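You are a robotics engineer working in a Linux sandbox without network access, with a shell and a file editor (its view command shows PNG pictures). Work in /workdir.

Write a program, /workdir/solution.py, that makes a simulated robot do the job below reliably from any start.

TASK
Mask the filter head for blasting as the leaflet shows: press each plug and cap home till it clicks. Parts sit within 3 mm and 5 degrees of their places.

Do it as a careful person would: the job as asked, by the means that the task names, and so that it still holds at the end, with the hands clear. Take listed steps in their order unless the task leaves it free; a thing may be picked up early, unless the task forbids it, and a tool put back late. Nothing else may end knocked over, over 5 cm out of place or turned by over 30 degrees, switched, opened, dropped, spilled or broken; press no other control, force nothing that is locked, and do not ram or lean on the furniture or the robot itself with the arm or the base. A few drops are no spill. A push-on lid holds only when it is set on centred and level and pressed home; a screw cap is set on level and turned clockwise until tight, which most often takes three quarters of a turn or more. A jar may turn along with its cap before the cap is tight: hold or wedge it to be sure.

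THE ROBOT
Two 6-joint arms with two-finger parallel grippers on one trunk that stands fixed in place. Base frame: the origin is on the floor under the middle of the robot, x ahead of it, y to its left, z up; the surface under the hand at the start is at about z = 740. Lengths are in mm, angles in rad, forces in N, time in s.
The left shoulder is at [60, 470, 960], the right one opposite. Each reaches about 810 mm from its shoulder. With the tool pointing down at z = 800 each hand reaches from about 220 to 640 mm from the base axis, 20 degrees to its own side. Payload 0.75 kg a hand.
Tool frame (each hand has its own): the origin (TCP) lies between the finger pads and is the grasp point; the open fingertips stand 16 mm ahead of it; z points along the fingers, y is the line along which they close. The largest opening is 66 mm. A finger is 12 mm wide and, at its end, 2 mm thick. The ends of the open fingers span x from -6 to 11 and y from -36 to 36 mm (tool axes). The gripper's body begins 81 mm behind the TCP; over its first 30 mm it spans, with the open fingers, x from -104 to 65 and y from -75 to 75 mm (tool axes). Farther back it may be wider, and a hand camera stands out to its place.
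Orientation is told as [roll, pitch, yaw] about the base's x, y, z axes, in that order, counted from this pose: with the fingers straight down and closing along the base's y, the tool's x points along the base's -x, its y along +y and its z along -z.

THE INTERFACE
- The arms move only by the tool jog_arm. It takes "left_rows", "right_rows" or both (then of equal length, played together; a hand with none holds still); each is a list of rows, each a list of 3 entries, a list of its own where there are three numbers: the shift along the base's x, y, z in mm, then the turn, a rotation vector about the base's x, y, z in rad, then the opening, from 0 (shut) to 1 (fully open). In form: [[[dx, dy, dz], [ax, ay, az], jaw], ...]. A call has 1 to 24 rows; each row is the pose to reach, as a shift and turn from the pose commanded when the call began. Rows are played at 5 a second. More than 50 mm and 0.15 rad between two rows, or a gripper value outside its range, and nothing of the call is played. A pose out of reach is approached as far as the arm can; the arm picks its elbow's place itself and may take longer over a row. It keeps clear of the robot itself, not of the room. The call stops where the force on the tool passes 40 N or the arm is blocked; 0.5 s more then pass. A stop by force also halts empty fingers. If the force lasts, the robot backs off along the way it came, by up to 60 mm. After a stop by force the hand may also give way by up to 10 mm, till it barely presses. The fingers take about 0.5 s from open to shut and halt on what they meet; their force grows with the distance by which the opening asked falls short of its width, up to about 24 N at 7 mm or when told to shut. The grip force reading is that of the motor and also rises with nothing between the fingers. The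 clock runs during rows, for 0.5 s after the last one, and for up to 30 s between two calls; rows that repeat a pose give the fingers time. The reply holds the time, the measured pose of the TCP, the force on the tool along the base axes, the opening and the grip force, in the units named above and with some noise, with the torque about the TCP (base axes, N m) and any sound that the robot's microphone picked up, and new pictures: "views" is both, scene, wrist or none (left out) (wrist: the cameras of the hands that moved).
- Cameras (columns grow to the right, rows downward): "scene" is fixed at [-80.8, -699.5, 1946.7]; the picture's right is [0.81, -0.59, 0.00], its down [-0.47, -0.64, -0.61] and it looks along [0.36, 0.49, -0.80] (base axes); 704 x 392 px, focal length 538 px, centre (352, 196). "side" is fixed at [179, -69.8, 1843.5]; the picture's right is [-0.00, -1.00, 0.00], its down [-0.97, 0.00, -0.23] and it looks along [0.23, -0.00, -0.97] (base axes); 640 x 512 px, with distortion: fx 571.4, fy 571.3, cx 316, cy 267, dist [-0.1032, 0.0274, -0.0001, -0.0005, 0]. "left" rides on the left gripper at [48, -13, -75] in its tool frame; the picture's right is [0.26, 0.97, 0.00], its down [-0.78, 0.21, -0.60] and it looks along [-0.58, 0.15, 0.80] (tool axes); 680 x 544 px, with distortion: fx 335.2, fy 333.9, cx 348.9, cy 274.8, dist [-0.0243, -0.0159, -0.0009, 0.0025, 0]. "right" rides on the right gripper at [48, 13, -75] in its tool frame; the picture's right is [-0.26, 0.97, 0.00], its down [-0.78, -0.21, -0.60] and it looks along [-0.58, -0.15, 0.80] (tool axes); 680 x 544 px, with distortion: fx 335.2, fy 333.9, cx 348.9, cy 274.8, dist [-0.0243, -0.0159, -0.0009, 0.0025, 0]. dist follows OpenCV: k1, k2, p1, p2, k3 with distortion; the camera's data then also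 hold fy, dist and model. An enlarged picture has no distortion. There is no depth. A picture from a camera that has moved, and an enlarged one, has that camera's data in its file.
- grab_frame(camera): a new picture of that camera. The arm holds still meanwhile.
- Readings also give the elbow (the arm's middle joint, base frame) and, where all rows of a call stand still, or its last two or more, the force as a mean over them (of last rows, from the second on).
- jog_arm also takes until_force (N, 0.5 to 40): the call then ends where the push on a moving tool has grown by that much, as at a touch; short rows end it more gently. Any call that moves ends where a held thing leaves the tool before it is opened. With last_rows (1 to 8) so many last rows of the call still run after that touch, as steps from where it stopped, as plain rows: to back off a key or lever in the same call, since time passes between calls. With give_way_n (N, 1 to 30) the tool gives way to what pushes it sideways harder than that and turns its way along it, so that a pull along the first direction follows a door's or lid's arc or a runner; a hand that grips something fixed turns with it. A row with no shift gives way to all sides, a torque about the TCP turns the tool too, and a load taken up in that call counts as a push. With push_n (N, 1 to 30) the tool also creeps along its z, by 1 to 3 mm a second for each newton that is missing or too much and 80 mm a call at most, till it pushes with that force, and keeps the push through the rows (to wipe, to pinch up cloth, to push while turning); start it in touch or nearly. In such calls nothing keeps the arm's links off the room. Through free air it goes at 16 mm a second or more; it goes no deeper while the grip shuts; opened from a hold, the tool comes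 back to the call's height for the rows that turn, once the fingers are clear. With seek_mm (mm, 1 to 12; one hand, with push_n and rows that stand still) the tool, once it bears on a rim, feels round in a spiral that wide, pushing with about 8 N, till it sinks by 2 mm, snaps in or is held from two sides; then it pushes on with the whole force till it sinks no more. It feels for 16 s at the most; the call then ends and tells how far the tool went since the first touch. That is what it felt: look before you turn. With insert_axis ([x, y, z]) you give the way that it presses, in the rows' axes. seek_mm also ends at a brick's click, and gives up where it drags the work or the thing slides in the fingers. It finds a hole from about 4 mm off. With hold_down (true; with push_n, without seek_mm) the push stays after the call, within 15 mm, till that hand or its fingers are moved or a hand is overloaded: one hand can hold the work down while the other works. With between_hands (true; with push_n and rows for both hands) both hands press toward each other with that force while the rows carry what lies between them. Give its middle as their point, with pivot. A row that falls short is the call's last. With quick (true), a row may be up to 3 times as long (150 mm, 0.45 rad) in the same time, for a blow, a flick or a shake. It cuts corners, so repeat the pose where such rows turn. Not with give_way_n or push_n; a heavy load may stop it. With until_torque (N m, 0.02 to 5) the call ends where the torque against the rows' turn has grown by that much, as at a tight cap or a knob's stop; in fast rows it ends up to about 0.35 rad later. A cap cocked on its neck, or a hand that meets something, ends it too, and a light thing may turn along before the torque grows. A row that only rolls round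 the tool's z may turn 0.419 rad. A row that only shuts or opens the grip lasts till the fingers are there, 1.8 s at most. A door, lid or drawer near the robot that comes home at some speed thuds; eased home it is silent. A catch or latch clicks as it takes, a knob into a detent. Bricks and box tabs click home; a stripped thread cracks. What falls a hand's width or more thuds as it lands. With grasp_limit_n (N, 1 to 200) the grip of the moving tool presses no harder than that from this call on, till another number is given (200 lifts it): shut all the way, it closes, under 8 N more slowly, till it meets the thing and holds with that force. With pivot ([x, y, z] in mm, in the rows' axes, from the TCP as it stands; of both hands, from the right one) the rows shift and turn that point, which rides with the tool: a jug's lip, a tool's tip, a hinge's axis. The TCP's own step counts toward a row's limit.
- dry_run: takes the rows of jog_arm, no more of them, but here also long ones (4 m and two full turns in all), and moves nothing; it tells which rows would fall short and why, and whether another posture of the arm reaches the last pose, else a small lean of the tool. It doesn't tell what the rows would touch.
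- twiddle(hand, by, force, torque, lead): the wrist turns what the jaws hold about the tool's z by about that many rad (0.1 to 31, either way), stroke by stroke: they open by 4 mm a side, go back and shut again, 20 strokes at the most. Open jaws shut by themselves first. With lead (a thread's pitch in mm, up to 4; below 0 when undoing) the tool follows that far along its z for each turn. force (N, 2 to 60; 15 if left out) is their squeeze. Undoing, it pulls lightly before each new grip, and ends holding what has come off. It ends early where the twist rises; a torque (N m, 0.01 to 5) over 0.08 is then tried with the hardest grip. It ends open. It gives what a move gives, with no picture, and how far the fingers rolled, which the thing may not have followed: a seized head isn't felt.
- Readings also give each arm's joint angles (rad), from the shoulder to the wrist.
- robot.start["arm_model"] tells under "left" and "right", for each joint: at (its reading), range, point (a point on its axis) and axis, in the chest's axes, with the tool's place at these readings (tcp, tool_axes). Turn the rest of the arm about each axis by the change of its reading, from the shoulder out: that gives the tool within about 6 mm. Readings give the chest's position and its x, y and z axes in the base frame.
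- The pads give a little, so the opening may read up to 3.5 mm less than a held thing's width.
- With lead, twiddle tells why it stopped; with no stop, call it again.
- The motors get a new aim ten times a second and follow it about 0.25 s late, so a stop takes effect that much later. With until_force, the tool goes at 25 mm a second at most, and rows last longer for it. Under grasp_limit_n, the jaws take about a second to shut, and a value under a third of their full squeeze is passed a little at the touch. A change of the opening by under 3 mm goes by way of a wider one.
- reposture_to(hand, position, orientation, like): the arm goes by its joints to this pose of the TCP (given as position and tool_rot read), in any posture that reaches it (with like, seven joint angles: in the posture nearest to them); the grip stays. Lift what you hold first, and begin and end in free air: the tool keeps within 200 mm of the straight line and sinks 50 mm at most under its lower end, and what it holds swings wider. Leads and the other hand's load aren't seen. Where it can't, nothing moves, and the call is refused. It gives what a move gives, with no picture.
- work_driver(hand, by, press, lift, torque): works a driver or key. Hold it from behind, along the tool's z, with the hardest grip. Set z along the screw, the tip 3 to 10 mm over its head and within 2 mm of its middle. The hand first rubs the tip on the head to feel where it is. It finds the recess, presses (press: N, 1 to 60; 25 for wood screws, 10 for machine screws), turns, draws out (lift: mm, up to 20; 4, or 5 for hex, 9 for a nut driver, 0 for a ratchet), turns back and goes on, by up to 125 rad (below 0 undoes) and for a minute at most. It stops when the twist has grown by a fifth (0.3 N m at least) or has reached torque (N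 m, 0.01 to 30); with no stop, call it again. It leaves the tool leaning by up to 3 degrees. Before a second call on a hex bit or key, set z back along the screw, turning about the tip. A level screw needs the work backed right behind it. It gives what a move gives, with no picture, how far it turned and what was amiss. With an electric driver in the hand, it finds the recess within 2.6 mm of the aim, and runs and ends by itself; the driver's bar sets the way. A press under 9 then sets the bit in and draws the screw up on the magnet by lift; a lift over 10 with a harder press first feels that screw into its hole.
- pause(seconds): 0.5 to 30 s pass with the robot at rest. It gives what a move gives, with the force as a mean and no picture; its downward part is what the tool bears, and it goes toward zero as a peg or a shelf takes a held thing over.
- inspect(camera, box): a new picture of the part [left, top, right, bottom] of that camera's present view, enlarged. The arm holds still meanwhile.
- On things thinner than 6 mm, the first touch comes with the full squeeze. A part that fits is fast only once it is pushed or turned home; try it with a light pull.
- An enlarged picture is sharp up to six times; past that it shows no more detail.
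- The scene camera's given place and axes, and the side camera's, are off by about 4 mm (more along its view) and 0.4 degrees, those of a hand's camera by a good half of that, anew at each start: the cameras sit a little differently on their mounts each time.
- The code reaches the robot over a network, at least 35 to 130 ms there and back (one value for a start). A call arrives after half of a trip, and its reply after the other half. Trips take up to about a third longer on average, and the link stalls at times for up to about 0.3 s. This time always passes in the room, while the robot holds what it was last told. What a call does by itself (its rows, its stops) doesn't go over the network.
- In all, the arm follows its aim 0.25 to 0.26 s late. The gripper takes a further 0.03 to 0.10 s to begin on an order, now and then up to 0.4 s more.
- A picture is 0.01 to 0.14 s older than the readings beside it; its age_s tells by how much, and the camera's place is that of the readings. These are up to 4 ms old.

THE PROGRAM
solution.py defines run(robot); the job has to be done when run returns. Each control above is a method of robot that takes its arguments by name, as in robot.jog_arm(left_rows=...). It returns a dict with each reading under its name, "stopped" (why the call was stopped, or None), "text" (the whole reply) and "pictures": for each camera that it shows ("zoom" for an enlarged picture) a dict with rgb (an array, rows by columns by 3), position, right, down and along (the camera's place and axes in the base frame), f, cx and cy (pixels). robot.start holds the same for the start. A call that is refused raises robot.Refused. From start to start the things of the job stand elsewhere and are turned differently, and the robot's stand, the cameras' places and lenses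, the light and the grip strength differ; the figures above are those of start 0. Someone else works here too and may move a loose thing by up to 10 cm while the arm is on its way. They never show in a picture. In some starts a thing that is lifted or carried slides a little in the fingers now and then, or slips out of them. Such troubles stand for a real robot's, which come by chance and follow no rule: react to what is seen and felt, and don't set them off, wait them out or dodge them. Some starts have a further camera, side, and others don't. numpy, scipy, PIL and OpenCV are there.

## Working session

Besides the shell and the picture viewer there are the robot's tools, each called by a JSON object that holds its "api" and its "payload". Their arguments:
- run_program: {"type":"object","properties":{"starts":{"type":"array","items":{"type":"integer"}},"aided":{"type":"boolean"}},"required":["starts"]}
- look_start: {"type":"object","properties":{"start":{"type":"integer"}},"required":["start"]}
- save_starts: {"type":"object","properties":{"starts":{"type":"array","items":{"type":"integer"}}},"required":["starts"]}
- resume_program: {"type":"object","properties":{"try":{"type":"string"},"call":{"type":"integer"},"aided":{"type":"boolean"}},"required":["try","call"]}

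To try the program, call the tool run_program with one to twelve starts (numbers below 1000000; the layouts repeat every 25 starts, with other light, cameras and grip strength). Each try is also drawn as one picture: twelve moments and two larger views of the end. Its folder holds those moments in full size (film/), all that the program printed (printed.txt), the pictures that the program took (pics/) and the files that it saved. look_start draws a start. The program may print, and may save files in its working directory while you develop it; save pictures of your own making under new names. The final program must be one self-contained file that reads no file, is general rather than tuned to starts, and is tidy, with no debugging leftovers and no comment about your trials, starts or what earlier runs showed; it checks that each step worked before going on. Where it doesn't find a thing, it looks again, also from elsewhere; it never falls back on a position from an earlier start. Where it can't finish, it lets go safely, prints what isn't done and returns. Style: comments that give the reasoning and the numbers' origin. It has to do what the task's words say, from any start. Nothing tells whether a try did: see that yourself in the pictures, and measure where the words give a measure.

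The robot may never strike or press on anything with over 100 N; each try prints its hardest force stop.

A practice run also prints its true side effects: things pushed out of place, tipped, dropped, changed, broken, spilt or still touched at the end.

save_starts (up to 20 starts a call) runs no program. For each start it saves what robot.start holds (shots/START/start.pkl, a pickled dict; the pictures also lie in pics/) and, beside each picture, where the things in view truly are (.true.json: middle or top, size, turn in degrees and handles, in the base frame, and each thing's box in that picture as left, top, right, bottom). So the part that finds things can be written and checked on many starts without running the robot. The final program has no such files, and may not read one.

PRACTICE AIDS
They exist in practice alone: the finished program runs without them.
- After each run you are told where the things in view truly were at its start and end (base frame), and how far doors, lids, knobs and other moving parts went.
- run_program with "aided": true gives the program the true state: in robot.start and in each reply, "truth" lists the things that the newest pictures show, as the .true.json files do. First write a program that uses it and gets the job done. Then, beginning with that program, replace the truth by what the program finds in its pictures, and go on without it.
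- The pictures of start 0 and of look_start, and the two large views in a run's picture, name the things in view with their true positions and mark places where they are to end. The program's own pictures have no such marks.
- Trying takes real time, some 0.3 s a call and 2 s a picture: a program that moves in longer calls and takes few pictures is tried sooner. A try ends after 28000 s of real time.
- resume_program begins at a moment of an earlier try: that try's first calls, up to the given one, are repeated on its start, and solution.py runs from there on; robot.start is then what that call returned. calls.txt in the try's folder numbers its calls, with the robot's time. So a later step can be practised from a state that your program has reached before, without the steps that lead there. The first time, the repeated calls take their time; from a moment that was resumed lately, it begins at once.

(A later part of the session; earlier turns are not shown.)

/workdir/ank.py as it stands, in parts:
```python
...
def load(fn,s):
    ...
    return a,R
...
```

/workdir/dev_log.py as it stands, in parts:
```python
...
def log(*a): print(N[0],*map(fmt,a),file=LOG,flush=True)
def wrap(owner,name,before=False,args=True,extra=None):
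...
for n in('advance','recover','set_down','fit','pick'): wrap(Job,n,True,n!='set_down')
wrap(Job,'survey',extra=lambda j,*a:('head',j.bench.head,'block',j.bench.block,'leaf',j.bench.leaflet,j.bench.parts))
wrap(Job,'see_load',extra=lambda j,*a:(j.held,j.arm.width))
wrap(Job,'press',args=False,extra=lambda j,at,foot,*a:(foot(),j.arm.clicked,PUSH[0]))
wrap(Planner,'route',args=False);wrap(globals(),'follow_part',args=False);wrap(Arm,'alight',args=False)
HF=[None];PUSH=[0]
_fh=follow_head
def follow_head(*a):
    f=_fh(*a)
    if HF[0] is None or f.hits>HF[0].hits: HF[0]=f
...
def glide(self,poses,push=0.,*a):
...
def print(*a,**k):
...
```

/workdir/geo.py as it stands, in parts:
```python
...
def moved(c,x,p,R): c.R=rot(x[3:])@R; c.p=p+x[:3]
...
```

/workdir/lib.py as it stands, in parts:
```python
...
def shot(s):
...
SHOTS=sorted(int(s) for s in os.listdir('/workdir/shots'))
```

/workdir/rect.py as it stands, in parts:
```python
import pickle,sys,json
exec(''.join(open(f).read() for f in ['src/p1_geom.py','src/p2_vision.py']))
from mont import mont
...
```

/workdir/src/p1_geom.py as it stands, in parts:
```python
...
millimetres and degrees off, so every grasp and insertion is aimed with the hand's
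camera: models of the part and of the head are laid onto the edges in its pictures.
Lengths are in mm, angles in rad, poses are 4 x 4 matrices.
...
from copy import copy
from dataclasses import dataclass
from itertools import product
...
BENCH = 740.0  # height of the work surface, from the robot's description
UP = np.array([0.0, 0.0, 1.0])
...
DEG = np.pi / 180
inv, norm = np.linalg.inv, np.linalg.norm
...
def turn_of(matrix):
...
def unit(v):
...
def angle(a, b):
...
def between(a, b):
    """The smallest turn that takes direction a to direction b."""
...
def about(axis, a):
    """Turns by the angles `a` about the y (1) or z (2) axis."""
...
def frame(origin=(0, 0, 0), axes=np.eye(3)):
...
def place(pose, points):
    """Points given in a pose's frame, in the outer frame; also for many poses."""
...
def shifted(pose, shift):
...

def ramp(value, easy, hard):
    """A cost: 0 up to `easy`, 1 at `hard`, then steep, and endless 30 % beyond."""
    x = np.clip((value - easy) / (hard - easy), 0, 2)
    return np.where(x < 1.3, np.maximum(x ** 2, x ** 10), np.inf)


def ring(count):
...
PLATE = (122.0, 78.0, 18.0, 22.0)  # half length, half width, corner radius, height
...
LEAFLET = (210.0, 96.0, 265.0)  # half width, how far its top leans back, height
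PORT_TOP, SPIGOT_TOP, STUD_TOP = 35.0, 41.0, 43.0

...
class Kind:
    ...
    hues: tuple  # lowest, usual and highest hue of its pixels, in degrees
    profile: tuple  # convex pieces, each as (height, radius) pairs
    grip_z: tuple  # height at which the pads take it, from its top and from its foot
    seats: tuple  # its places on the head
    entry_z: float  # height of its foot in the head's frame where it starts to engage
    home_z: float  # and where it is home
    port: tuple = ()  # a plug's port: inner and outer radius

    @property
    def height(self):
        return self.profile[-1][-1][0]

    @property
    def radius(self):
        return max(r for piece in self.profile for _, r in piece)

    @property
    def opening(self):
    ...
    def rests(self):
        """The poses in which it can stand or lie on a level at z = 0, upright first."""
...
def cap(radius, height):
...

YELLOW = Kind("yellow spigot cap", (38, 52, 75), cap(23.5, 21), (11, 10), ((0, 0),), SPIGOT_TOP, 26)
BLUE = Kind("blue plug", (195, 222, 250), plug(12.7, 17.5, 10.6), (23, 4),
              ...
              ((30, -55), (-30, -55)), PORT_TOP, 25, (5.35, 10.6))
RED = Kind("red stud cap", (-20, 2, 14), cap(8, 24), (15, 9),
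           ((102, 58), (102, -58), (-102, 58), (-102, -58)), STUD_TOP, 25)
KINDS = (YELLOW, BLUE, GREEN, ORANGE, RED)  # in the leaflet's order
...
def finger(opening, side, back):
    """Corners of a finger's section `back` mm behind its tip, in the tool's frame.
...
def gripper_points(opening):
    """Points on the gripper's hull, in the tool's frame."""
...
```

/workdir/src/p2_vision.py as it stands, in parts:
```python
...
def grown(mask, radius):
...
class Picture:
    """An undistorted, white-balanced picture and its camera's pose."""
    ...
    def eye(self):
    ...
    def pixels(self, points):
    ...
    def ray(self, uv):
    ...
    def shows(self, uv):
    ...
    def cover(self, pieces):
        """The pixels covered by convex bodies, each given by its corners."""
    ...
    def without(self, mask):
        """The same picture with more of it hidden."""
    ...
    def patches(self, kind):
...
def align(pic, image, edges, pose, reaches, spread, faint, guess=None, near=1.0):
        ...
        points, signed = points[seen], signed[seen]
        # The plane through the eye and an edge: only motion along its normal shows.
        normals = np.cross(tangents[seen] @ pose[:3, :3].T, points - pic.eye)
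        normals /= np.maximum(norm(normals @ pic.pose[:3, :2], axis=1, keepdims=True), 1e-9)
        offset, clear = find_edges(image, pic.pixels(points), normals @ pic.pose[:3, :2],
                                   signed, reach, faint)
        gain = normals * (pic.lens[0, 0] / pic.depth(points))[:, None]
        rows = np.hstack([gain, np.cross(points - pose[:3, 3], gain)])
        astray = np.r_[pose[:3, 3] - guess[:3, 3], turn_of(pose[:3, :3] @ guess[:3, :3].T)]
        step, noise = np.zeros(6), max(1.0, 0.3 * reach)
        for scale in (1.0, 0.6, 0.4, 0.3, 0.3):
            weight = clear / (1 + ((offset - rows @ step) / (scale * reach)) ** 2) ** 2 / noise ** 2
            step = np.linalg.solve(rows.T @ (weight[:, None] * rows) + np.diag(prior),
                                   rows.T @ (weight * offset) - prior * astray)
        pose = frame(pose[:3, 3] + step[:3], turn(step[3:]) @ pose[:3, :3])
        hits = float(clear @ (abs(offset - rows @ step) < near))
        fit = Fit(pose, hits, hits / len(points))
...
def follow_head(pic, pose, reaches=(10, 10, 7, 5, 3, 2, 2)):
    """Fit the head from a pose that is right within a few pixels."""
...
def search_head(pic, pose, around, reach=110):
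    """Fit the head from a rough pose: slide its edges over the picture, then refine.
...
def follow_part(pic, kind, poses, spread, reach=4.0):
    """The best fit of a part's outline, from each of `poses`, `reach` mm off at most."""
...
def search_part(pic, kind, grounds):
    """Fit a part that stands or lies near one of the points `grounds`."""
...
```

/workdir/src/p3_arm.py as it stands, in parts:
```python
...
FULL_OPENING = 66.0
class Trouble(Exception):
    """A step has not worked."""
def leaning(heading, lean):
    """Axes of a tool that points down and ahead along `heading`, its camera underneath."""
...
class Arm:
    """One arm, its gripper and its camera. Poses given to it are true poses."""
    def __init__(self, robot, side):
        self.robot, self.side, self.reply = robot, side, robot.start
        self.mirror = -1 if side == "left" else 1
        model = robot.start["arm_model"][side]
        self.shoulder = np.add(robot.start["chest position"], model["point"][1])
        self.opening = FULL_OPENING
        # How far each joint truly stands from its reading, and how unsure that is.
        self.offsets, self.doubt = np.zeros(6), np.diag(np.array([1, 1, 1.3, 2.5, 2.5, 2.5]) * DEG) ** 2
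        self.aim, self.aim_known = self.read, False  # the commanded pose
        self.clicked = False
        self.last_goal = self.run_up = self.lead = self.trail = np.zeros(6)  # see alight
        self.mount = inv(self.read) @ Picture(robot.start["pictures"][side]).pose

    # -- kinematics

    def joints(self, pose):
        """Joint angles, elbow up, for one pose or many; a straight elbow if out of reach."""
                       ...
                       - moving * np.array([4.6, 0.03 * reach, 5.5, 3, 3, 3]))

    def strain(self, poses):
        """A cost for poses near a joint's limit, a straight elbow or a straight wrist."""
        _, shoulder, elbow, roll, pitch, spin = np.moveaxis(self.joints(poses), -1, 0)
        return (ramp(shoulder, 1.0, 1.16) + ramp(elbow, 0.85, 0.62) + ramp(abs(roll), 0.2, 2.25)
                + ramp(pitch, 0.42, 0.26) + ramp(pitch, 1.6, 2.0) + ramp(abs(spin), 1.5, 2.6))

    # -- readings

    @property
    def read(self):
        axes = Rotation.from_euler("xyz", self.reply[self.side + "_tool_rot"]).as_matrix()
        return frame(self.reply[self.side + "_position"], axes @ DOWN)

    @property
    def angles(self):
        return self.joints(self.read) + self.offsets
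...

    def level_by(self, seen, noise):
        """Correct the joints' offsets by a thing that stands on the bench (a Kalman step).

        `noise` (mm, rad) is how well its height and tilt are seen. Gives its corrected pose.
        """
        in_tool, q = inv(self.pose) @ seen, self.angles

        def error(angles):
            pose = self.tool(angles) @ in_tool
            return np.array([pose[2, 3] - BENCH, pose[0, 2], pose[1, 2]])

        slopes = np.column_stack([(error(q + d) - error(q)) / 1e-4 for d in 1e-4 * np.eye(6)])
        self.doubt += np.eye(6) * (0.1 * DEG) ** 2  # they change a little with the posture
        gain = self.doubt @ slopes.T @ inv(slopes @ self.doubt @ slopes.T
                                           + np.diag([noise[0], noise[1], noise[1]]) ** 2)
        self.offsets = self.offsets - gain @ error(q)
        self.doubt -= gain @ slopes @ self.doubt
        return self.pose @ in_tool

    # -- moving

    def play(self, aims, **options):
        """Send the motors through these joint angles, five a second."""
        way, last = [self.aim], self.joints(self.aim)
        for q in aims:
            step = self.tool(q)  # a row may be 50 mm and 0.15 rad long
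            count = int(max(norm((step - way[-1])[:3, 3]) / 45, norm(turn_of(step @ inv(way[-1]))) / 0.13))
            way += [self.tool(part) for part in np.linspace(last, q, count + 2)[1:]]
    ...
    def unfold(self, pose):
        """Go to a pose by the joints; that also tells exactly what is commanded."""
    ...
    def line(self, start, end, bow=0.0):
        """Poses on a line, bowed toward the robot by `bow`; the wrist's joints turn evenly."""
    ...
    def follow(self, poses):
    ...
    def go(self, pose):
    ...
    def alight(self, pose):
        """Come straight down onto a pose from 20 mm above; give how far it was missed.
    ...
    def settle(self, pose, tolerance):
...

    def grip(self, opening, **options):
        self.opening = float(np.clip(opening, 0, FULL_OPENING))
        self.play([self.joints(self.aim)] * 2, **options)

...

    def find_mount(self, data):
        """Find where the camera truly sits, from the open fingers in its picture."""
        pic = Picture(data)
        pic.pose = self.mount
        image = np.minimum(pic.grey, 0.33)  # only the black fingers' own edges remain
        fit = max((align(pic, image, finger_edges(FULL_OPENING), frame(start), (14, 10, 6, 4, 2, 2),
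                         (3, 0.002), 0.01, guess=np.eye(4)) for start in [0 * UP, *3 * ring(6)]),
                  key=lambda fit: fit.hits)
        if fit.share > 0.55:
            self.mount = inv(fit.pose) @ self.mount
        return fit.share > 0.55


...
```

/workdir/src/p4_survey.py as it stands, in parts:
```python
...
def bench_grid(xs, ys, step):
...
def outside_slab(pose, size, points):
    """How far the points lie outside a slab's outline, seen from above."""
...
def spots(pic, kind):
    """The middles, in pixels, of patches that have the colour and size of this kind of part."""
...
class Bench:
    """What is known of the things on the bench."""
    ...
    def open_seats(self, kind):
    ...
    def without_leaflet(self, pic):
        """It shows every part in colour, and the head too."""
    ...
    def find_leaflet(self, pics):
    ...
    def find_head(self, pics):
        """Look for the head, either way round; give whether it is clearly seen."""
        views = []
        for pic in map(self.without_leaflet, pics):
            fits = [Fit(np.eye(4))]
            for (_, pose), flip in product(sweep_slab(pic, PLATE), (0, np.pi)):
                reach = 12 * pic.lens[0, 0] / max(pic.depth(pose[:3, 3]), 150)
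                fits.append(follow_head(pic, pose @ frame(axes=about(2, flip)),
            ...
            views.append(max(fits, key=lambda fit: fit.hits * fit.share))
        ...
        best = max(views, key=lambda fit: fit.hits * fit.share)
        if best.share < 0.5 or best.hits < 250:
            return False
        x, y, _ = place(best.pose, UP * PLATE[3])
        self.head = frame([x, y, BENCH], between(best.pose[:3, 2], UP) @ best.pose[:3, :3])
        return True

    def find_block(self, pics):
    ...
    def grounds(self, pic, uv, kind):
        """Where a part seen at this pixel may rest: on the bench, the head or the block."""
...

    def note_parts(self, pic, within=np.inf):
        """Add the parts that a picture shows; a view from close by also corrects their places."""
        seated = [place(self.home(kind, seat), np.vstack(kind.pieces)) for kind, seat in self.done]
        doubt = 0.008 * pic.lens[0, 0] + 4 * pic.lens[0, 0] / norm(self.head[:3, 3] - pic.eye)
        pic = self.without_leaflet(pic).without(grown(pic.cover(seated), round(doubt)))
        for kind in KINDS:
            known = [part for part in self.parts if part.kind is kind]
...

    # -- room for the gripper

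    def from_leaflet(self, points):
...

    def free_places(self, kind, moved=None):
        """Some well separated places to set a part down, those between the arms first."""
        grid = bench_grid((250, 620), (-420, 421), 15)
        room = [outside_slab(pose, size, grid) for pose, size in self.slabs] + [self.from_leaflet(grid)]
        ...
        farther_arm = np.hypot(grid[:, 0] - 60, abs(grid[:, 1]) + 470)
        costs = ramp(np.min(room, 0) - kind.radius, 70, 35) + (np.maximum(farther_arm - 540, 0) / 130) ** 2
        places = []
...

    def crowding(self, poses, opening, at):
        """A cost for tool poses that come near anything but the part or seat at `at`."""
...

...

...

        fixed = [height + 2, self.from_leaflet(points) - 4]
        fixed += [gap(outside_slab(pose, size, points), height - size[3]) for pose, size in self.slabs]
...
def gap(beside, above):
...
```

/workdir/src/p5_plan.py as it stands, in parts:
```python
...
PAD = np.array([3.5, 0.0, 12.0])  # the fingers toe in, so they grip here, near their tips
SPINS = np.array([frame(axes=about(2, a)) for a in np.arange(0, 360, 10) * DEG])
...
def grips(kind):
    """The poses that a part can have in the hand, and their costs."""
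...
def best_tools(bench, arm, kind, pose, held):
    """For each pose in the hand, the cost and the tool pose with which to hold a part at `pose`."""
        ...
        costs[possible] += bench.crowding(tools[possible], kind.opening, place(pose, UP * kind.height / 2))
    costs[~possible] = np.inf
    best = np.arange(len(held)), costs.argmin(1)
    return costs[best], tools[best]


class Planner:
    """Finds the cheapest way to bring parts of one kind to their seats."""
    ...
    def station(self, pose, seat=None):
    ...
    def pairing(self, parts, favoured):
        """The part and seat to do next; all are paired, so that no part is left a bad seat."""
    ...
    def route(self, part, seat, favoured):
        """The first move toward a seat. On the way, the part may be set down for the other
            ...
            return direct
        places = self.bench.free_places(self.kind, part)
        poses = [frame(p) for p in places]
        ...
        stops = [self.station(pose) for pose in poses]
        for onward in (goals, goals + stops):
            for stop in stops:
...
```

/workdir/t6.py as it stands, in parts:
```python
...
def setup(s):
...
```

View /workdir/v/a.png

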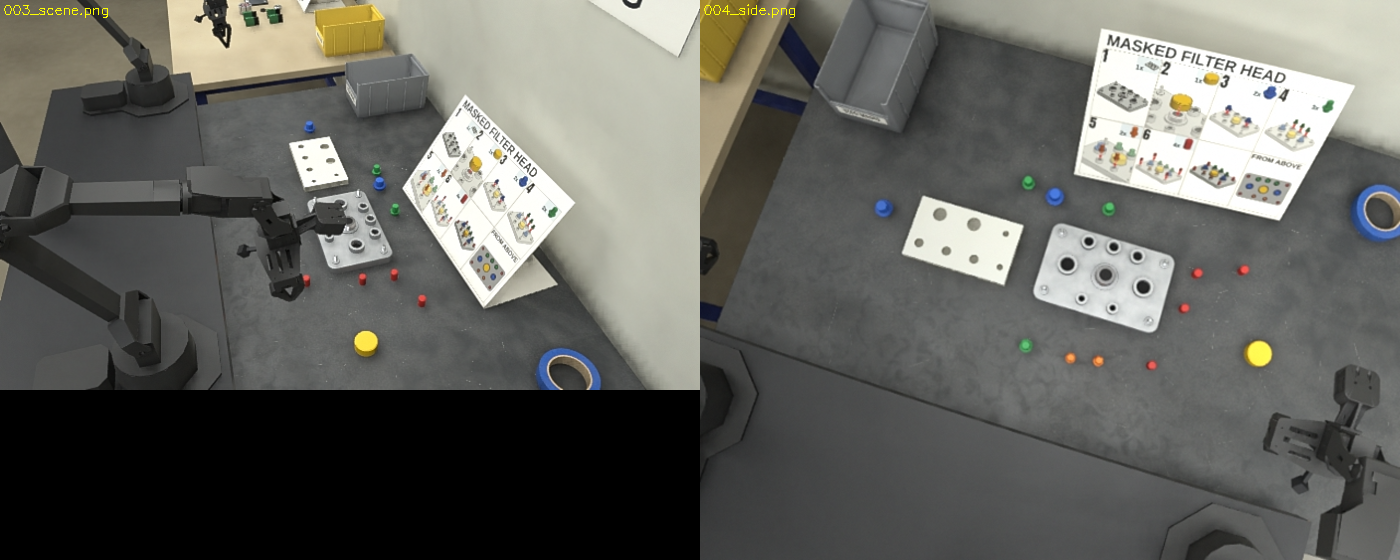

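```bash
cd /workdir && python3 - <<'EOF'
import re
def sub(f,a,b,n=1):
    s=open(f).read(); assert s.count(a)>=1,(f,a); open(f,'w').write(s.replace(a,b) if n==0 else s.replace(a,b,n))
f='src/p1_geom.py'
sub(f,'from dataclasses import dataclass','from dataclasses import dataclass, replace')
sub(f,'(23, 4)','(26, 4)',0)
sub(f,'cap(23.5, 21), (11, 10)','cap(23.5, 21), (13, 8)')
sub(f,'cap(8, 24), (15, 9)','cap(8, 24), (16, 8)')
sub(f,'''PORT_TOP, SPIGOT_TOP''','''DECK = (165.0, 140.0)  # front and height of the robot's deck, with the margin the arms keep to it
PORT_TOP, SPIGOT_TOP''')
sub(f,'''def ramp(''','''def on_bench(pose):
    """The nearest pose that stands level on the bench."""
    return frame([*pose[:2, 3], BENCH], between(pose[:3, 2], UP) @ pose[:3, :3])


def difference(a, b):
    """The shift and the turn from pose b to pose a, as six numbers."""
    return np.r_[a[:3, 3] - b[:3, 3], turn_of(a[:3, :3] @ b[:3, :3].T)]


def ramp(''')
f='src/p2_vision.py'
sub(f,"np.r_[pose[:3, 3] - guess[:3, 3], turn_of(pose[:3, :3] @ guess[:3, :3].T)]","difference(pose, guess)")
f='src/p3_arm.py'
s=open(f).read()
a=s.index('    def level_by');b=s.index('    # -- moving')
s=s[:a]+'''    def correct_by(self, seen, noise, known=None):
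        """Correct the joints' offsets by a thing that stands on the bench (a Kalman step).

        `noise` (mm, rad) is how well its height and tilt are seen. If the fixed cameras
        have seen it at `known`, that counts too. Gives its corrected pose.
        """
        in_tool, q = inv(self.pose) @ seen, self.angles
        expected, across, yaw = (on_bench(seen), 1e3, 10) if known is None else (known, 5, 0.5 * DEG)

        def error(angles):
            return difference(self.tool(angles) @ in_tool, expected)

        slopes = np.column_stack([(error(q + d) - error(q)) / 1e-4 for d in 1e-4 * np.eye(6)])
        self.doubt += np.eye(6) * (0.1 * DEG) ** 2  # they change a little with the posture
        noises = np.diag([across, across, noise[0], noise[1], noise[1], yaw]) ** 2
        gain = self.doubt @ slopes.T @ inv(slopes @ self.doubt @ slopes.T + noises)
        self.offsets = self.offsets - gain @ error(q)
        self.doubt -= gain @ slopes @ self.doubt
        return self.pose @ in_tool

'''+s[b:]
s=s.replace('''    def find_mount(self, data):
        """Find where the camera truly sits, from the open fingers in its picture."""
        pic = Picture(data)
''','''    def find_mount(self):
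        """Find where the camera truly sits, from the open fingers in its last picture."""
        pic = Picture(self.reply["pictures"][self.side])
''').replace('''            self.mount = inv(fit.pose) @ self.mount
        return fit.share > 0.55
''','''            self.mount, self.mount_known = inv(fit.pose) @ self.mount, True
''').replace('''Picture(robot.start["pictures"][side]).pose
''','''Picture(robot.start["pictures"][side]).pose
        self.mount_known = self.has_bearings = False
        self.find_mount()
''')
open(f,'w').write(s)
f='src/p4_survey.py'
sub(f,'''        if best.share < 0.5 or best.hits < 250:
            return False
        x, y, _ = place(best.pose, UP * PLATE[3])
        self.head = frame([x, y, BENCH], between(best.pose[:3, 2], UP) @ best.pose[:3, :3])
''','''        if best.share < 0.5 or best.hits < 250 - 12 * len(self.done):  # each part hides some
            return False
        self.head = on_bench(best.pose @ frame(UP * PLATE[3]))
''')
sub(f,"fixed = [height + 2, self.from_leaflet(points) - 4]","fixed = [height + 2, self.from_leaflet(points) - 4, gap(points[..., 0] - DECK[0], height - DECK[1])]")
sub(f,"bench_grid((250, 620), (-420, 421), 15)","bench_grid((295, 620), (-420, 421), 15)")
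sub(f,'''    def crowding(''','''    def stops(self, part):
        """Poses in which a part may be set down; one that is not upright may also be laid down."""
        places = self.free_places(part)
        poses = [frame(p) for p in places]
        if part.tilt > 45 * DEG:
            lying = min(part.kind.rests[1:-1], key=lambda rest: abs(rest[2, 2]))
            poses += [frame(p, about(2, yaw)) @ lying for p in places[:3] for yaw in np.arange(0, 360, 30) * DEG]
        return poses

    def crowding(''')
sub(f,"def free_places(self, kind, moved=None):","def free_places(self, moved):")
sub(f,"np.min(room, 0) - kind.radius","np.min(room, 0) - moved.kind.radius")
sub(f,'''    # -- room for the gripper
''','''    def check_seats(self, pics):
        """Reopen each seat that is in view but shows its part's colour in no picture."""
        for kind, seat in list(self.done):
            body = place(self.home(kind, seat), np.vstack(kind.pieces))
            shown = [(pic.patches(kind) & self.about_there(pic, [body])).any()
                     for pic in map(self.without_leaflet, pics) if pic.shows(pic.pixels(body)).all()]
            if shown and not any(shown):
                self.done.remove((kind, seat))

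    # -- room for the gripper
''')
sub(f,'''    def note_parts(''','''    def about_there(self, pic, bodies):
        """The pixels of bodies on the head, allowing for a camera that is 4 mm and 0.45 degrees off."""
        doubt = pic.lens[0, 0] * (0.008 + 4 / norm(self.head[:3, 3] - pic.eye))
        return grown(pic.cover(bodies), round(doubt))

    def note_parts(''')
sub(f,'''        doubt = 0.008 * pic.lens[0, 0] + 4 * pic.lens[0, 0] / norm(self.head[:3, 3] - pic.eye)
        pic = self.without_leaflet(pic).without(grown(pic.cover(seated), round(doubt)))
''','''        pic = self.without_leaflet(pic).without(self.about_there(pic, seated))
''')
sub(f,'''    @property
    def slabs(''','''    def seat_of(self, part):
        """The open seat in which a part sits, home or not, if any."""
        for seat in self.open_seats(part.kind):
            if norm(place(inv(self.head), part.pose[:3, 3])[:2] - seat) < 5 and part.tilt < 12 * DEG:
                return seat
        return None

    @property
    def slabs(''')
f='src/p5_plan.py'
s=open(f).read()
a=s.index('        places = self.bench.free_places');b=s.index('        for onward in')
s=s[:a]+"        stops = [self.station(pose) for pose in self.bench.stops(part)]\n"+s[b:]
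s=s.replace('''    costs[~possible] = np.inf
''','''    costs[~possible] = np.inf
    costs += 0.15 * abs(arm.joints(tools)[..., 3] - arm.angles[3])  # no needless roll of the forearm
''')
open(f,'w').write(s)
EOF
cat > src/p6_job.py <<'EOF'

# ---------------------------------------------------------------- the job

CLEAR = BENCH + 70  # a seated plug, the highest thing to pass over, stands 57 mm high
GOOD_PART = 0.5  # share of a part's outline that must fit; a wrong fit gets about half of it


def view_round(pose, kind, margin):
    """Points that frame a part, for an enlarged picture."""
    heights = (-margin, kind.height + margin)
    return place(pose, np.vstack([ring(8) * (kind.radius + margin) + UP * z for z in heights]))


class Job:
    def __init__(self, robot):
        self.robot, self.bench = robot, Bench()
        self.arms = [Arm(robot, side) for side in ("left", "right")]
        self.arm = None  # the one at work; the other is parked
        self.load = self.held = None  # the part in its fingers, and its pose in the tool's frame

    def run(self):
        for arm in self.arms:
            self.attempt(arm.unfold, arm.outlook(0))
        for _ in range(2):
            for kind in KINDS:
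                for _ in range(6 + 4 * len(kind.seats)):
                    if self.bench.open_seats(kind) and not self.attempt(self.advance, kind):
                        self.recover()
            self.attempt(self.park)
            fitted = len(self.bench.done)
            self.attempt(lambda: self.bench.check_seats(self.survey()))
            if len(self.bench.done) == fitted:
                break
        missing = [f"{len(seats)} x {kind.name}" for kind in KINDS if (seats := self.bench.open_seats(kind))]
        print("Not done: " + ", ".join(missing) if missing else "All plugs and caps are home.")

    def attempt(self, step, *args):
        """Take a step; give whether it has worked."""
        try:
            step(*args)
            return True
        except (Trouble, self.robot.Refused) as trouble:
            print(f"After {len(self.bench.done)} parts: {trouble}")
            return False

    def advance(self, kind):
        """Bring one part to its seat, or one stop nearer to it."""
        parts = self.find(kind)
        part, seat = Planner(self.bench, self.arms, kind).pairing(parts, self.arm)
        part.failures += 1  # unless it gets through
        view = None
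        for _ in range(4):  # a close look may call for another grasp, and that for another look
            move = Planner(self.bench, self.arms, kind).route(part, seat, self.arm)
            if np.isinf(move.cost):
                raise Trouble(f"there is no way to take the {kind.name} to its seat")
            if view and view.arm is move.arm and norm(difference(move.grasp, view.grasp)[3:]) < 0.6:
                break
            self.work_with(move.arm)
            self.examine(part, move.grasp)
            view = move
        else:
            raise Trouble(f"the {kind.name} looks different each time")
        if self.bench.seat_of(part):
            self.bench.parts.remove(part)
            self.arm.clicked = False
            self.make_sure(part, self.bench.seat_of(part), move.grasp[:3, :3])
            return
        self.pick(part, move.grasp)
        if move.goal.seat:
            self.fit(seat)
        else:
            self.set_down([move.goal.pose])
        part.failures -= 1

    def recover(self):
        """After a trouble: get clear, put down what is held, and look at everything anew."""
        if self.arm:
            self.attempt(self.rise)
            for _ in range(3):
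                if self.load and self.arm.width > 4:
                    self.attempt(self.see_load)
                    self.load.pose = self.arm.pose @ self.held
                    self.attempt(self.set_down, self.bench.stops(self.load))
            self.load = None
            self.attempt(self.arm.grip, FULL_OPENING)
        self.attempt(self.survey)

    # -- getting about

    def hull(self):
        """Points on the working gripper and its load, in the tool's frame."""
        points = [gripper_points(self.arm.width)]
        if self.load:
            points.append(place(self.held, np.vstack(self.load.kind.pieces)[::6]))
        return np.vstack(points)

    def raised(self, pose):
        return shifted(pose, UP * max(0, CLEAR - place(pose, self.hull())[:, 2].min()))

    def rise(self):
        self.arm.go(self.raised(self.arm.pose))
        if not self.arm.aim_known:
            self.arm.unfold(shifted(self.arm.read, UP * 25))

    def travel(self, pose):
        """Go up, over everything and round the leaflet, and down to a pose."""
        if not self.arm.aim_known:
            self.rise()
        arm, start, end = self.arm, self.raised(self.arm.pose), self.raised(pose)

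        def room(poses):
            return self.bench.from_leaflet(place(np.array(poses), self.hull())).min()

        for bow in (0, 40, 80, 140):
            across = [self.raised(p) for p in arm.line(start, end, bow)]
            if room(across) > min(25, room([start, end]) - 2):
                break
        arm.follow(arm.line(arm.pose, start) + [start] + across + arm.line(end, pose))

    def park(self):
        if self.arm:
            self.travel(self.arm.outlook(0))
        self.arm = None

    def work_with(self, arm):
        if arm is not self.arm:
            self.park()
        self.arm = arm
        if not arm.has_bearings and self.bench.head is not None:
            self.get_bearings()

    def get_bearings(self):
        """Look at the head with the forearm rolled either way; that tells the joints' offsets."""
        arm, bench, known = self.arm, self.bench, self.bench.head
        middle = place(known, UP * PLATE[3])
        views = np.array([frame(middle) @ SPINS @ frame(axes=leaning(0, lean * DEG)) @ frame(-UP * back)
                          for lean in (20, 35, 50, 60, 70) for back in (130, 200, 300, 400, 550)]).reshape(-1, 4, 4)
        views = views[views[:, 2, 3] > CLEAR + 50]
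        costs = arm.strain(views) + norm(views[:, :3, 3] - middle, axis=1) / 150
        costs += 20 * bench.crowding(views, FULL_OPENING, middle)
        for roll in (-0.9, 0.9):
            wish = costs + 3 * abs(arm.joints(views)[:, 3] - roll)
            if np.isfinite(wish.min()):
                self.travel(views[wish.argmin()])
                pic = arm.look()
                if not arm.mount_known:
                    arm.find_mount()
                    pic = arm.look()
                arm.has_bearings |= self.see_head(pic, middle, known)

    # -- looking for things

    def fixed_pictures(self):
        """From the fixed cameras, the steepest first; the parked arms swing out of their way."""
        for arm in self.arms:
            arm.follow([arm.outlook(heading) for heading in np.linspace(0, 85, 13) * DEG])
        pics = [Picture(self.robot.grab_frame(camera=name)["pictures"][name])
                for name in ("scene", "side") if name in self.robot.start["pictures"]]
        for arm in self.arms:
            arm.follow([arm.outlook(heading) for heading in np.linspace(85, 0, 13) * DEG])
        return sorted(pics, key=lambda pic: pic.pose[2, 2])

    def survey(self):
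        self.park()
        bench, pics = self.bench, self.fixed_pictures()
        bench.find_leaflet(pics)
        if bench.find_head(pics) or bench.head is not None:
            bench.find_block(pics)
            bench.parts = [part for part in bench.parts if part.examined
                           or not any(pic.shows(pic.pixels(part.middle)) for pic in pics)]
            for pic in pics:
                bench.note_parts(pic)
        return pics

    def scan(self):
        """Look over the whole bench with the hands' cameras."""
        for arm in self.arms:
            self.work_with(arm)
            arm.opening = FULL_OPENING
            for reach, heading in ((240, 0), (240, 50), (400, 70), (400, 40), (400, 10), (400, -15)):
                self.travel(arm.outlook(heading * DEG, reach))
                pic = arm.look()
                if self.bench.head is not None or self.bench.find_head([pic]):
                    self.bench.note_parts(pic, within=520)

    def find(self, kind):
        """The loose parts of a kind; if none is known, look for them, ever more closely."""
        for look in (None, self.survey, self.scan):
            if look:
                look()
            parts = [part for part in self.bench.parts if part.kind is kind]
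            if parts:
                return parts
        raise Trouble(f"no {kind.name} is found")

    def examine(self, part, grasp):
        """Look at a part from a little way behind a grasp, to see just where and how it rests."""
        arm, bench, kind = self.arm, self.bench, part.kind
        arm.opening = kind.opening
        views = np.array([self.raised(shifted(grasp, -back * grasp[:3, 2])) for back in (60, 30, 0)])
        costs = arm.strain(views) + bench.crowding(views, kind.opening, part.middle)
        self.travel(views[np.argmin(np.maximum(costs, 3))] if np.isfinite(costs.min()) else views[-1])
        pic = arm.look()
        others = [p.middle for p in bench.parts if p.kind is kind and p is not part]
        others += [place(bench.home(k, seat), UP * k.height / 2) for k, seat in bench.done if k is kind]

        def off(uv, point=part.middle):
            return norm(np.cross(point - pic.eye, pic.ray(uv)))

        for uv in sorted(spots(bench.without_leaflet(pic), kind), key=off)[:3] + list(spots(pic, kind)):
            if off(uv) > 60 or any(off(uv, other) < off(uv) - 5 for other in others):
                continue
            fit = search_part(pic, kind, bench.grounds(pic, uv, kind))
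            if fit.share > GOOD_PART:
                self.note(part, fit.pose, pic)
                bench.note_parts(pic, within=260)
                return
        bench.parts.remove(part)
        if not part.examined:
            bench.decoys.append((kind, part.middle))
        raise Trouble(f"the {kind.name} isn't where it was seen")

    def note(self, part, pose, pic):
        """Keep a part's pose; one that stands on the open bench also tells the arm's errors."""
        part.pose, part.examined = pose, True
        if part.tilt < 9 * DEG and abs(pose[2, 3] - BENCH) < 12 and all(
                outside_slab(slab, size, part.middle) > 30 for slab, size in self.bench.slabs):
            part.pose = self.arm.correct_by(pose, (1.5, 1.2 * DEG))
            pic.pose = self.arm.pose @ self.arm.mount

    def see_head(self, pic, around, known=None):
        """Find the head in the hand's picture; give whether it is about where it was."""
        fit = follow_head(pic, self.bench.head)
        if fit.share < 0.7:
            fit = max(fit, search_head(pic, self.bench.head, around), key=lambda f: f.hits)
        # Over a corner few edges are in view, and then nearly all of them must fit.
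        if fit.hits < 35 or fit.share < np.interp(fit.hits, [35, 150], [0.75, 0.45]):
            return False
        if known is not None and norm((fit.pose - known)[:2, 3]) > 35:
            known = None  # it has been moved since
        self.bench.head = self.arm.correct_by(fit.pose, (1, 0.3 * DEG), known)
        pic.pose = self.arm.pose @ self.arm.mount
        return True

    def see_load(self):
        """Measure how the part sits in the fingers; it may have slid or swung in them."""
        arm, kind = self.arm, self.load.kind
        pic = arm.look(view_round(arm.pose @ self.held, kind, 12))
        fit = follow_part(pic, kind, [arm.pose @ self.held], (5, 0.2))
        if fit.share < 0.75:
            slips = [frame(PAD + slide[[0, 2, 1]], about(1, swing)) @ frame(-PAD)
                     for slide in (0 * UP, *6 * ring(6)) for swing in (0, -0.4, 0.4)]
            fit = follow_part(pic, kind, [arm.pose @ slip @ self.held for slip in slips], (5, 0.2))
        if fit.share < GOOD_PART or arm.width < 4:
            raise Trouble(f"the {kind.name} isn't seen in the fingers")
        self.held = inv(arm.pose) @ fit.pose

    # -- taking and putting down

    def pick(self, part, grasp):
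        arm, kind = self.arm, part.kind
        held = inv(grasp) @ part.pose
        top = place(part.pose, np.vstack(kind.pieces))[:, 2].max()
        hover = UP * (top + 4 - place(grasp, gripper_points(kind.opening))[:, 2].min())
        self.travel(shifted(grasp, hover + UP * 20))
        arm.alight(shifted(grasp, hover))
        pic = arm.look(view_round(part.pose, kind, 12))
        fit = follow_part(pic, kind, [shifted(part.pose, off) for off in (0 * UP, *5 * ring(6))], (8, 0.1))
        if fit.share < GOOD_PART:
            raise Trouble(f"the {kind.name} has moved")
        self.note(part, fit.pose, pic)
        grasp = part.pose @ inv(held)
        arm.settle(shifted(grasp, hover), 1.1)
        arm.lower(grasp)
        if norm((arm.pose - grasp)[:3, 3]) > 5:
            raise Trouble(f"the fingers don't get down to the {kind.name}")
        arm.grip(0)
        if arm.width < 4:
            arm.grip(kind.opening)
            raise Trouble(f"the fingers have missed the {kind.name}")
        self.bench.parts.remove(part)
        self.load, self.held = part, inv(arm.pose) @ part.pose
        self.held[1, 3] = 0  # the fingers centre it
        self.rise()
        self.see_load()

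    def holding_at(self, pose, axes):
        """The tool pose, nearest to these axes, that holds the load at a pose."""
        axes = between(axes @ self.held[:3, 2], pose[:3, 2]) @ axes
        return frame(pose[:3, 3] - axes @ self.held[:3, 3], axes)

    def choose(self, poses, preference=0.0):
        """Of these poses for the load, the index and tool pose of the easiest."""
        costs, tools = zip(*(best_tools(self.bench, self.arm, self.load.kind, pose, self.held[None])
                             for pose in poses))
        best = np.argmin(np.ravel(costs) + preference)
        if np.isinf(costs[best][0]):
            raise Trouble(f"as the {self.load.kind.name} sits in the fingers, its place is out of reach")
        return best, tools[best][0]

    def set_down(self, poses):
        arm, part = self.arm, self.load
        _, tool = self.choose(poses, [3 * (1 - pose[2, 2]) for pose in poses])
        self.travel(shifted(tool, UP * 28))
        arm.settle(shifted(tool, UP * 8), 1.5)
        for height in np.arange(4, -15, -2.0):  # down, until the bench stops the hand
            arm.glide([shifted(tool, UP * height)])
            if arm.pose[2, 3] - tool[2, 3] - height > 2.5:
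                break
        arm.glide([shifted(tool, UP * (arm.pose[2, 3] - tool[2, 3]))])
        part.pose = arm.pose @ self.held
        self.bench.parts.append(part)
        self.let_go()
        self.rise()

    def let_go(self):
        kind, self.load = self.load.kind, None
        self.arm.grip(kind.opening)

    # -- fitting

    def approach(self, seat):
        """Carry the load over a seat, this one if it can be; give the seat and the tool's axes."""
        bench, kind = self.bench, self.load.kind
        for _ in range(3):
            seats = bench.open_seats(kind)
            best, tool = self.choose([bench.home(kind, s) for s in seats], [8.0 * (s != seat) for s in seats])
            self.travel(self.raised(tool))
            if self.see_head(self.arm.look(), bench.home(kind, seats[best])[:3, 3]):
                return seats[best], self.choose([bench.home(kind, seats[best])])[1][:3, :3]
            self.travel(self.arm.outlook(0))  # the head has been moved
            bench.find_head(self.fixed_pictures())
        raise Trouble("the head isn't where it was seen")

    def fit(self, seat):
        """Enter the load into a seat and press it home."""
        arm, bench, part, kind = self.arm, self.bench, self.load, self.load.kind
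        seat, axes = self.approach(seat)

        def at(z):
            return self.holding_at(bench.head @ frame([*seat, z]), axes)

        def foot():
            return (inv(bench.head) @ arm.pose @ self.held)[2, 3]

        arm.clicked = False
        for attempt in range(5):
            arm.go(at(kind.entry_z + 25))
            arm.alight(at(kind.entry_z + 6))
            pic = arm.look()
            if not self.see_head(pic, bench.home(kind, seat)[:3, 3]):
                seat, axes = self.approach(seat)
                continue
            seen = follow_part(pic, kind, [arm.pose @ self.held], (2, 0.05), 2)
            if attempt or seen.share < 0.6 or norm((seen.pose - arm.pose @ self.held)[:3, 3]) > 1:
                self.see_load()
            arm.settle(at(kind.entry_z + 4), 0.7)
            arm.glide([at(kind.entry_z + z) for z in (2, 0, -2, -4, -6)])
            if foot() > kind.entry_z - 3:
                arm.glide([at(foot())], 4, PAD)
            if foot() < kind.entry_z - 3:
                break
        else:
            raise Trouble(f"the {kind.name} doesn't enter its seat")
        self.press(at, foot, kind.home_z, PAD, 14)
        if not arm.clicked:  # before letting go, see that the seat is still under it
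            head_seen = self.see_head(arm.look(), bench.home(kind, seat)[:3, 3])
            part.pose = arm.pose @ self.held
            if not head_seen or bench.seat_of(part) != seat:
                raise Trouble("the head has been moved")
        self.let_go()
        self.make_sure(part, seat, axes)

    def press(self, at, foot, home, point, most):
        """Push straight down, ever harder, until it clicks or the fingers slide."""
        arm = self.arm
        while foot() > home + 3 and not arm.clicked:
            before = foot()
            arm.glide([at(before - 2), at(max(before - 4, home))], 1, point)
            if before - foot() < 1.5:
                break
        for push in range(4, most + 1, 2):
            if arm.clicked or foot() < home - 3:
                break
            arm.glide([at(foot())], push, point)
        arm.glide([at(foot())])

    def make_sure(self, part, seat, axes):
        """See that a part is home. If it hasn't clicked, press on its top with the fingertips."""
        arm, bench, kind = self.arm, self.bench, part.kind
        tip = min(finger(0, 1, 0)[:2], key=lambda corner: (axes @ corner)[2])
        sunk = replace(kind, profile=kind.profile[-2:])  # a port hides its plug's shank

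        def at(z):
            return frame(place(bench.head, [*seat, z + kind.height]) - axes @ tip, axes)

        def foot():
            return place(inv(bench.head) @ arm.pose, tip)[2] - kind.height

        for presses in range(4):
            arm.go(at(kind.entry_z + 3))
            pic = arm.look()
            self.see_head(pic, bench.home(kind, seat)[:3, 3])
            home = bench.home(kind, seat)
            fit = max(follow_part(pic, sunk, [home], (3, 0.1)),
                      follow_part(pic, kind, [shifted(home, UP * 6)], (3, 0.1)), key=lambda f: f.share)
            off, tilt = place(inv(home), fit.pose[:3, 3]), angle(fit.pose[:3, 2], home[:3, 2])
            there = fit.share > 0.4 and norm(off[:2]) < 5 and tilt < 15 * DEG
            level = there and norm(off) < 2.7 and tilt < 4.5 * DEG  # the task allows 3 mm and 5 degrees
            if (level and (arm.clicked or presses > 1)) or (arm.clicked and (presses or not there)):
                bench.done.append((kind, seat))
                return
            if not there or presses == 3:
                break
            arm.grip(0)
            arm.settle(at(kind.home_z + off[2] + 5), 1.0)
            self.press(at, foot, kind.home_z, tip, 24)
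        part.pose = fit.pose
        bench.parts.append(part)
        raise Trouble(f"the {kind.name} isn't home")


def run(robot):
    Job(robot).run()
EOF
python3 - <<'EOF'
def sub(f,a,b,n=1):
    s=open(f).read(); assert s.count(a)>=1,(f,a); open(f,'w').write(s.replace(a,b) if n==0 else s.replace(a,b,n))
f='/workdir/src/p3_arm.py'
sub(f,'''    # -- readings
''','''    def outlook(self, heading, reach=240):
        """A pose high over the bench, swung toward the other arm by `heading`; at 0 it is parked."""
        axes = leaning(self.mirror * heading, 10 * DEG)
        return frame([*(self.shoulder + reach * unit(axes[:, 2] * [1, 1, 0]))[:2], BENCH + 260], axes)

    # -- readings
''')
sub(f,'''    def grip(''','''    def lower(self, pose):
        """After a descent, go on down to a pose. The last step makes up for the error so far."""
        self.glide([shifted(pose, UP * height) for height in np.linspace((self.pose - pose)[2, 3], 4, 5)[1:]])
        self.glide([shifted(pose, UP * np.clip(4 - (self.pose - pose)[2, 3], -1.5, 4))])

    def grip(''')
f='/workdir/dev_log.py'
sub(f,"wrap(Job,'survey',extra=lambda j,*a:('head',j.bench.head,'block',j.bench.block,'leaf',j.bench.leaflet,j.bench.parts))","""wrap(Job,'survey',extra=lambda j,*a:('head',j.bench.head,'block',j.bench.block,'leaf',j.bench.leaflet,j.bench.parts))
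wrap(Job,'scan',extra=lambda j,*a:(j.bench.parts,))
wrap(Job,'get_bearings',extra=lambda j,*a:(j.arm,j.arm.offsets/DEG,j.arm.mount_known,j.bench.head))
wrap(Arm,'lower',args=False,extra=lambda a,p:((a.pose-p)[:3,3],))
_grip=Arm.grip
def grip(a,o,**k):
    p=a.pose;_grip(a,o,**k);log('  grip',float(o),a.width,(a.pose-p)[:3,3])
Arm.grip=grip""")
EOF
cat > t7.py <<'EOF'
from lib import *
class Rb: pass
bad=[]
for s in SHOTS:
    r=Rb();r.start=shot(s)[0]
    for side in('left','right'):
        if not Arm(r,side).mount_known: bad.append((s,side))
print(bad)
EOF
python3 t7.py; python3 t6.py; cat src/p*.py dev_log.py > solution.py
```

```text
[]
0 1s yR20:0.5 bL15:0.6 bL35:0.7 gL20:0.2 gL30:0.2 gL35:0.9 oR30:0.8 oL40:1.6 rR20:0.5 rR15:0.1 rR15:0.1 rR40:1.1
1 2s yR30:1.1 bL15:0.7 bL10:0.2 gL20:0.0 gL20:0.0 gL15:0.1 oL15:0.2 oR40:1.3 rR15:0.1 rR30:0.5 rR45:2.0 rL35:2.3
2 1s yR35:1.4 bL20:0.9 bL50:3.4 gL35:0.8 gR40:1.4 gL50:3.8 oL20:0.0 oL30:0.3 rL30:0.3 rR20:0.5 rR30:0.6 rR45:2.3
3 2s yR15:0.6 bL35:1.3 bR50:3.8 gR20:0.0 gR30:0.5 gL55:6.5 oL35:0.5 oR15:0.6 rR20:0.0 rR15:0.0 rR25:0.1 rR15:0.1
4 3s yR20:0.5 bR20:0.0 bL20:0.6 gL30:0.4 gL45:1.7 gL15*:5.6 gR20:0.5 oR20:0.0 oR15:0.0 rR25:0.1 rR15:0.1 rR15:0.2 rL25:0.6
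5 2s yR50:5.6 bL20:0.5 bL25:0.1 gL25:0.0 gL20:0.1 gL15:0.2 oL15:0.0 oL20:0.7 rR20:0.5 rR40:1.0 rL30:1.1 rL35:2.6
6 2s yR35:1.2 bL25:0.5 bL15*:5.7 bR25:0.6 gL40:1.1 gR40:1.7 gL50:4.4 oL20:0.5 oR20:0.5 rR20:0.0 rR40:0.9 rR35:1.3 rR15*:5.8 rL30:0.7
7 2s yR15:0.6 bR20:0.0 bL35:0.8 gR25:0.6 gL50:3.8 gL20*:5.6 gR25:0.6 oL35:0.9 oL50:2.9 rR20:0.5 rR15:0.1 rR15:0.1 rR35:2.4
8 2s yR30:1.1 bL25:1.3 bL45*:7.0 bR20:0.5 gR35:0.5 gL45:1.6 gL55:6.4 oL25:0.1 oL35:0.5 rR15:0.6 rR25:0.5 rL35:1.3 rR45:2.2
9 2s yR20:0.7 bL20:0.5 bL50:3.1 gR25:0.6 gL30:1.2 gL45:1.8 oL20:0.0 oL30:0.2 rR20:0.5 rR15:0.0 rR25:0.1 rR15*:5.7 rL20:0.5
10 2s yR30:0.9 bL15:0.6 bL30:0.2 gL20:0.0 gL25:0.0 gL10:0.3 oL25:0.0 oL15:0.1 rR15:0.6 rR25:0.1 rR45:2.5 rR15*:6.0 rL30:0.8
11 2s yR20:0.5 bL40:1.3 bL50:3.1 gL35:0.3 gL25:0.3 gL30:0.4 oR20:0.5 oR15:0.0 rR20:0.0 rR15:0.0 rR15:0.1 rR10:0.3
12 2s yR45:3.4 bL15:0.6 bL45:2.3 gL30:0.2 gR20:0.5 gR30:0.2 oR20:0.0 oR20:0.0 rR25:0.1 rR15:0.1 rR15:0.2 rR40:4.5
13 2s yR15:0.5 bL15:0.6 bL25:0.5 gL25:0.1 gL15:0.1 gL15:0.2 oL30:0.4 oL40:0.8 rR20:0.6 rR15:0.1 rR25:0.1 rR15:0.2
14 2s yR25:0.6 bL20:0.5 bL50:3.0 gR35:0.8 gL25:1.6 gL35:1.3 oL20:0.2 oL35:0.5 rR15:0.5 rR30:0.3 rR20:0.3 rR20*:5.5 rL20:0.5
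15 2s yR25:0.6 bL20:0.5 bL15:0.1 gL20:0.0 gL20:0.0 gL15:0.2 oL20:0.0 oL15:0.2 rR20:0.5 rR15:0.1 rR35:0.6 rL30:1.5
16 2s yR45:2.2 bL20:0.5 bL15:0.1 gL20:0.0 gL15:0.0 gL15:0.1 oL20:0.0 oL20:0.0 rL15:0.1 rR20:0.5 rL35:1.4 rL50:3.5
17 2s yR20:0.5 bL20:0.5 bL30:0.2 gL15:0.1 gL15:0.1 gL35:0.5 oL20:0.0 oL15:0.1 rR15:0.5 rR15:0.1 rR15:0.1 rR35:0.4
18 2s yR25:0.6 bL20:0.5 bL15:0.2 gL20:0.0 gL20:0.0 gL15:0.0 oL15:0.1 oL10:0.3 rR20:0.6 rR15:0.1 rR35:0.6 rL40:1.4
19 2s yR15:0.5 bL20:0.6 bL15:0.1 gL20:0.0 gL15:0.1 gL15:0.1 oL20:0.2 oL35:0.8 rR20:0.5 rR15:0.1 rR35:0.7 rR40:1.2
20 3s yR45:2.3 bL10:0.7 bL30:0.6 gL25:0.4 gL35:0.8 gR45:1.8 oR30:0.2 oL20:0.5 rR20:0.5 rR35:0.6 rL35:1.2 rR15*:6.1 rL20:0.5
21 2s yR45:2.2 bL15:0.7 bL30:0.5 gL30:0.2 gL20:0.4 gL40:1.2 oL20:0.0 oL15:0.1 rR20:0.5 rR35:0.6 rR20*:5.5 rL20:0.5 rR15*:6.1 rL20:0.5
22 2s yR15:0.6 bL20:0.5 bL15:0.1 gL20:0.0 gL30:0.2 gL10:0.2 oL10:0.6 oR30:0.7 rR20:0.0 rR15:0.1 rR35:0.9 rR40:1.1
23 3s yR20:0.5 bR30:0.2 bL25:0.7 gL20:0.0 gL30:0.2 gL40:0.9 oL45:2.1 oL15*:5.7 oR20:0.5 rR15:0.0 rR15:0.1 rR25:0.1 rL-170:inf
24 1s yR30:1.2 bL15:0.6 bL45:1.8 gL20:0.4 gL35:0.5 gR40:1.6 oL15:0.6 oL25:0.1 rL30:0.3 rR15:0.6 rR35:0.6 rR40:1.2
```

```bash
cd /workdir && cat > t7.py <<'EOF'
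from t6 import *
j,b=setup(23);print(b.head[:3,3],turn_of(b.head)/DEG,b.leaflet[:3,3],turn_of(b.leaflet)/DEG)
b.parts=[];b.done=[(k,s) for k in KINDS[:4] for s in k.seats]
held,gc=grips(RED)
for seat in RED.seats:
    pose=b.home(RED,seat);print(seat,pose[:3,3],b.from_leaflet(pose[:3,3]))
    for arm in j.arms:
        tools=(pose@SPINS@inv(held)[:,None]).reshape(-1,4,4);st=np.maximum(arm.strain(tools),arm.strain(shifted(tools,UP*60)));ok=np.isfinite(st)&(tools[:,2,2]<0)
        if ok.any():
            c=b.crowding(tools[ok],RED.opening,pose[:3,3]);i=(st[ok]+np.minimum(c,100)).argmin();t=tools[ok][i];print('  ',arm.side,st[ok][i],c[i],angle(t[:3,2],-UP)/DEG,arm.joints(t),b.from_leaflet(place(t,gripper_points(29))).min())
EOF
python3 t7.py
```

```text
[525.8 -66.3 740. ] [ 0. -0. -3.] [704.  48. 740.] [0. 0. 4.]
(102, 58) [630.7 -13.7 765. ] 81.29299708809785
   left 4.993488193380161 inf 54.99999999999999 [-0.7  1.2  0.8  0.5  0.3 -0.6] 73.5201581034432
   right 0.7938382813299532 inf 50.00000000000001 [ 0.7  1.1  0.8 -0.6  0.4  0.7] 75.74887935715923
(102, -58) [ 624.7 -129.6  765. ] 94.57517383733276
   right 0.0 0.0 29.999999999999996 [ 0.6  1.   1.  -0.1  0.7  0.1] 88.22882363461518
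(-102, 58) [427.   -3.1 765. ] 271.66760457738735
   left 0.0 0.0 10.0 [-0.9  1.   0.9 -0.   1.1  0.2] 237.6840212632601
   right 0.0 0.0 10.0 [ 0.9  1.   0.9 -0.1  1.1  0.5] 236.09666234298558
(-102, -58) [ 420.9 -118.9  765. ] 284.9497813266222
   left 0.04081095080786398 0.0 40.0 [-1.1  1.   0.9  0.4  0.5 -0.6] 275.1380114939349
   right 0.0 0.0 14.999999999999995 [0.7 0.9 1.1 0.2 1.4 0.7] 190.7798263263407
```

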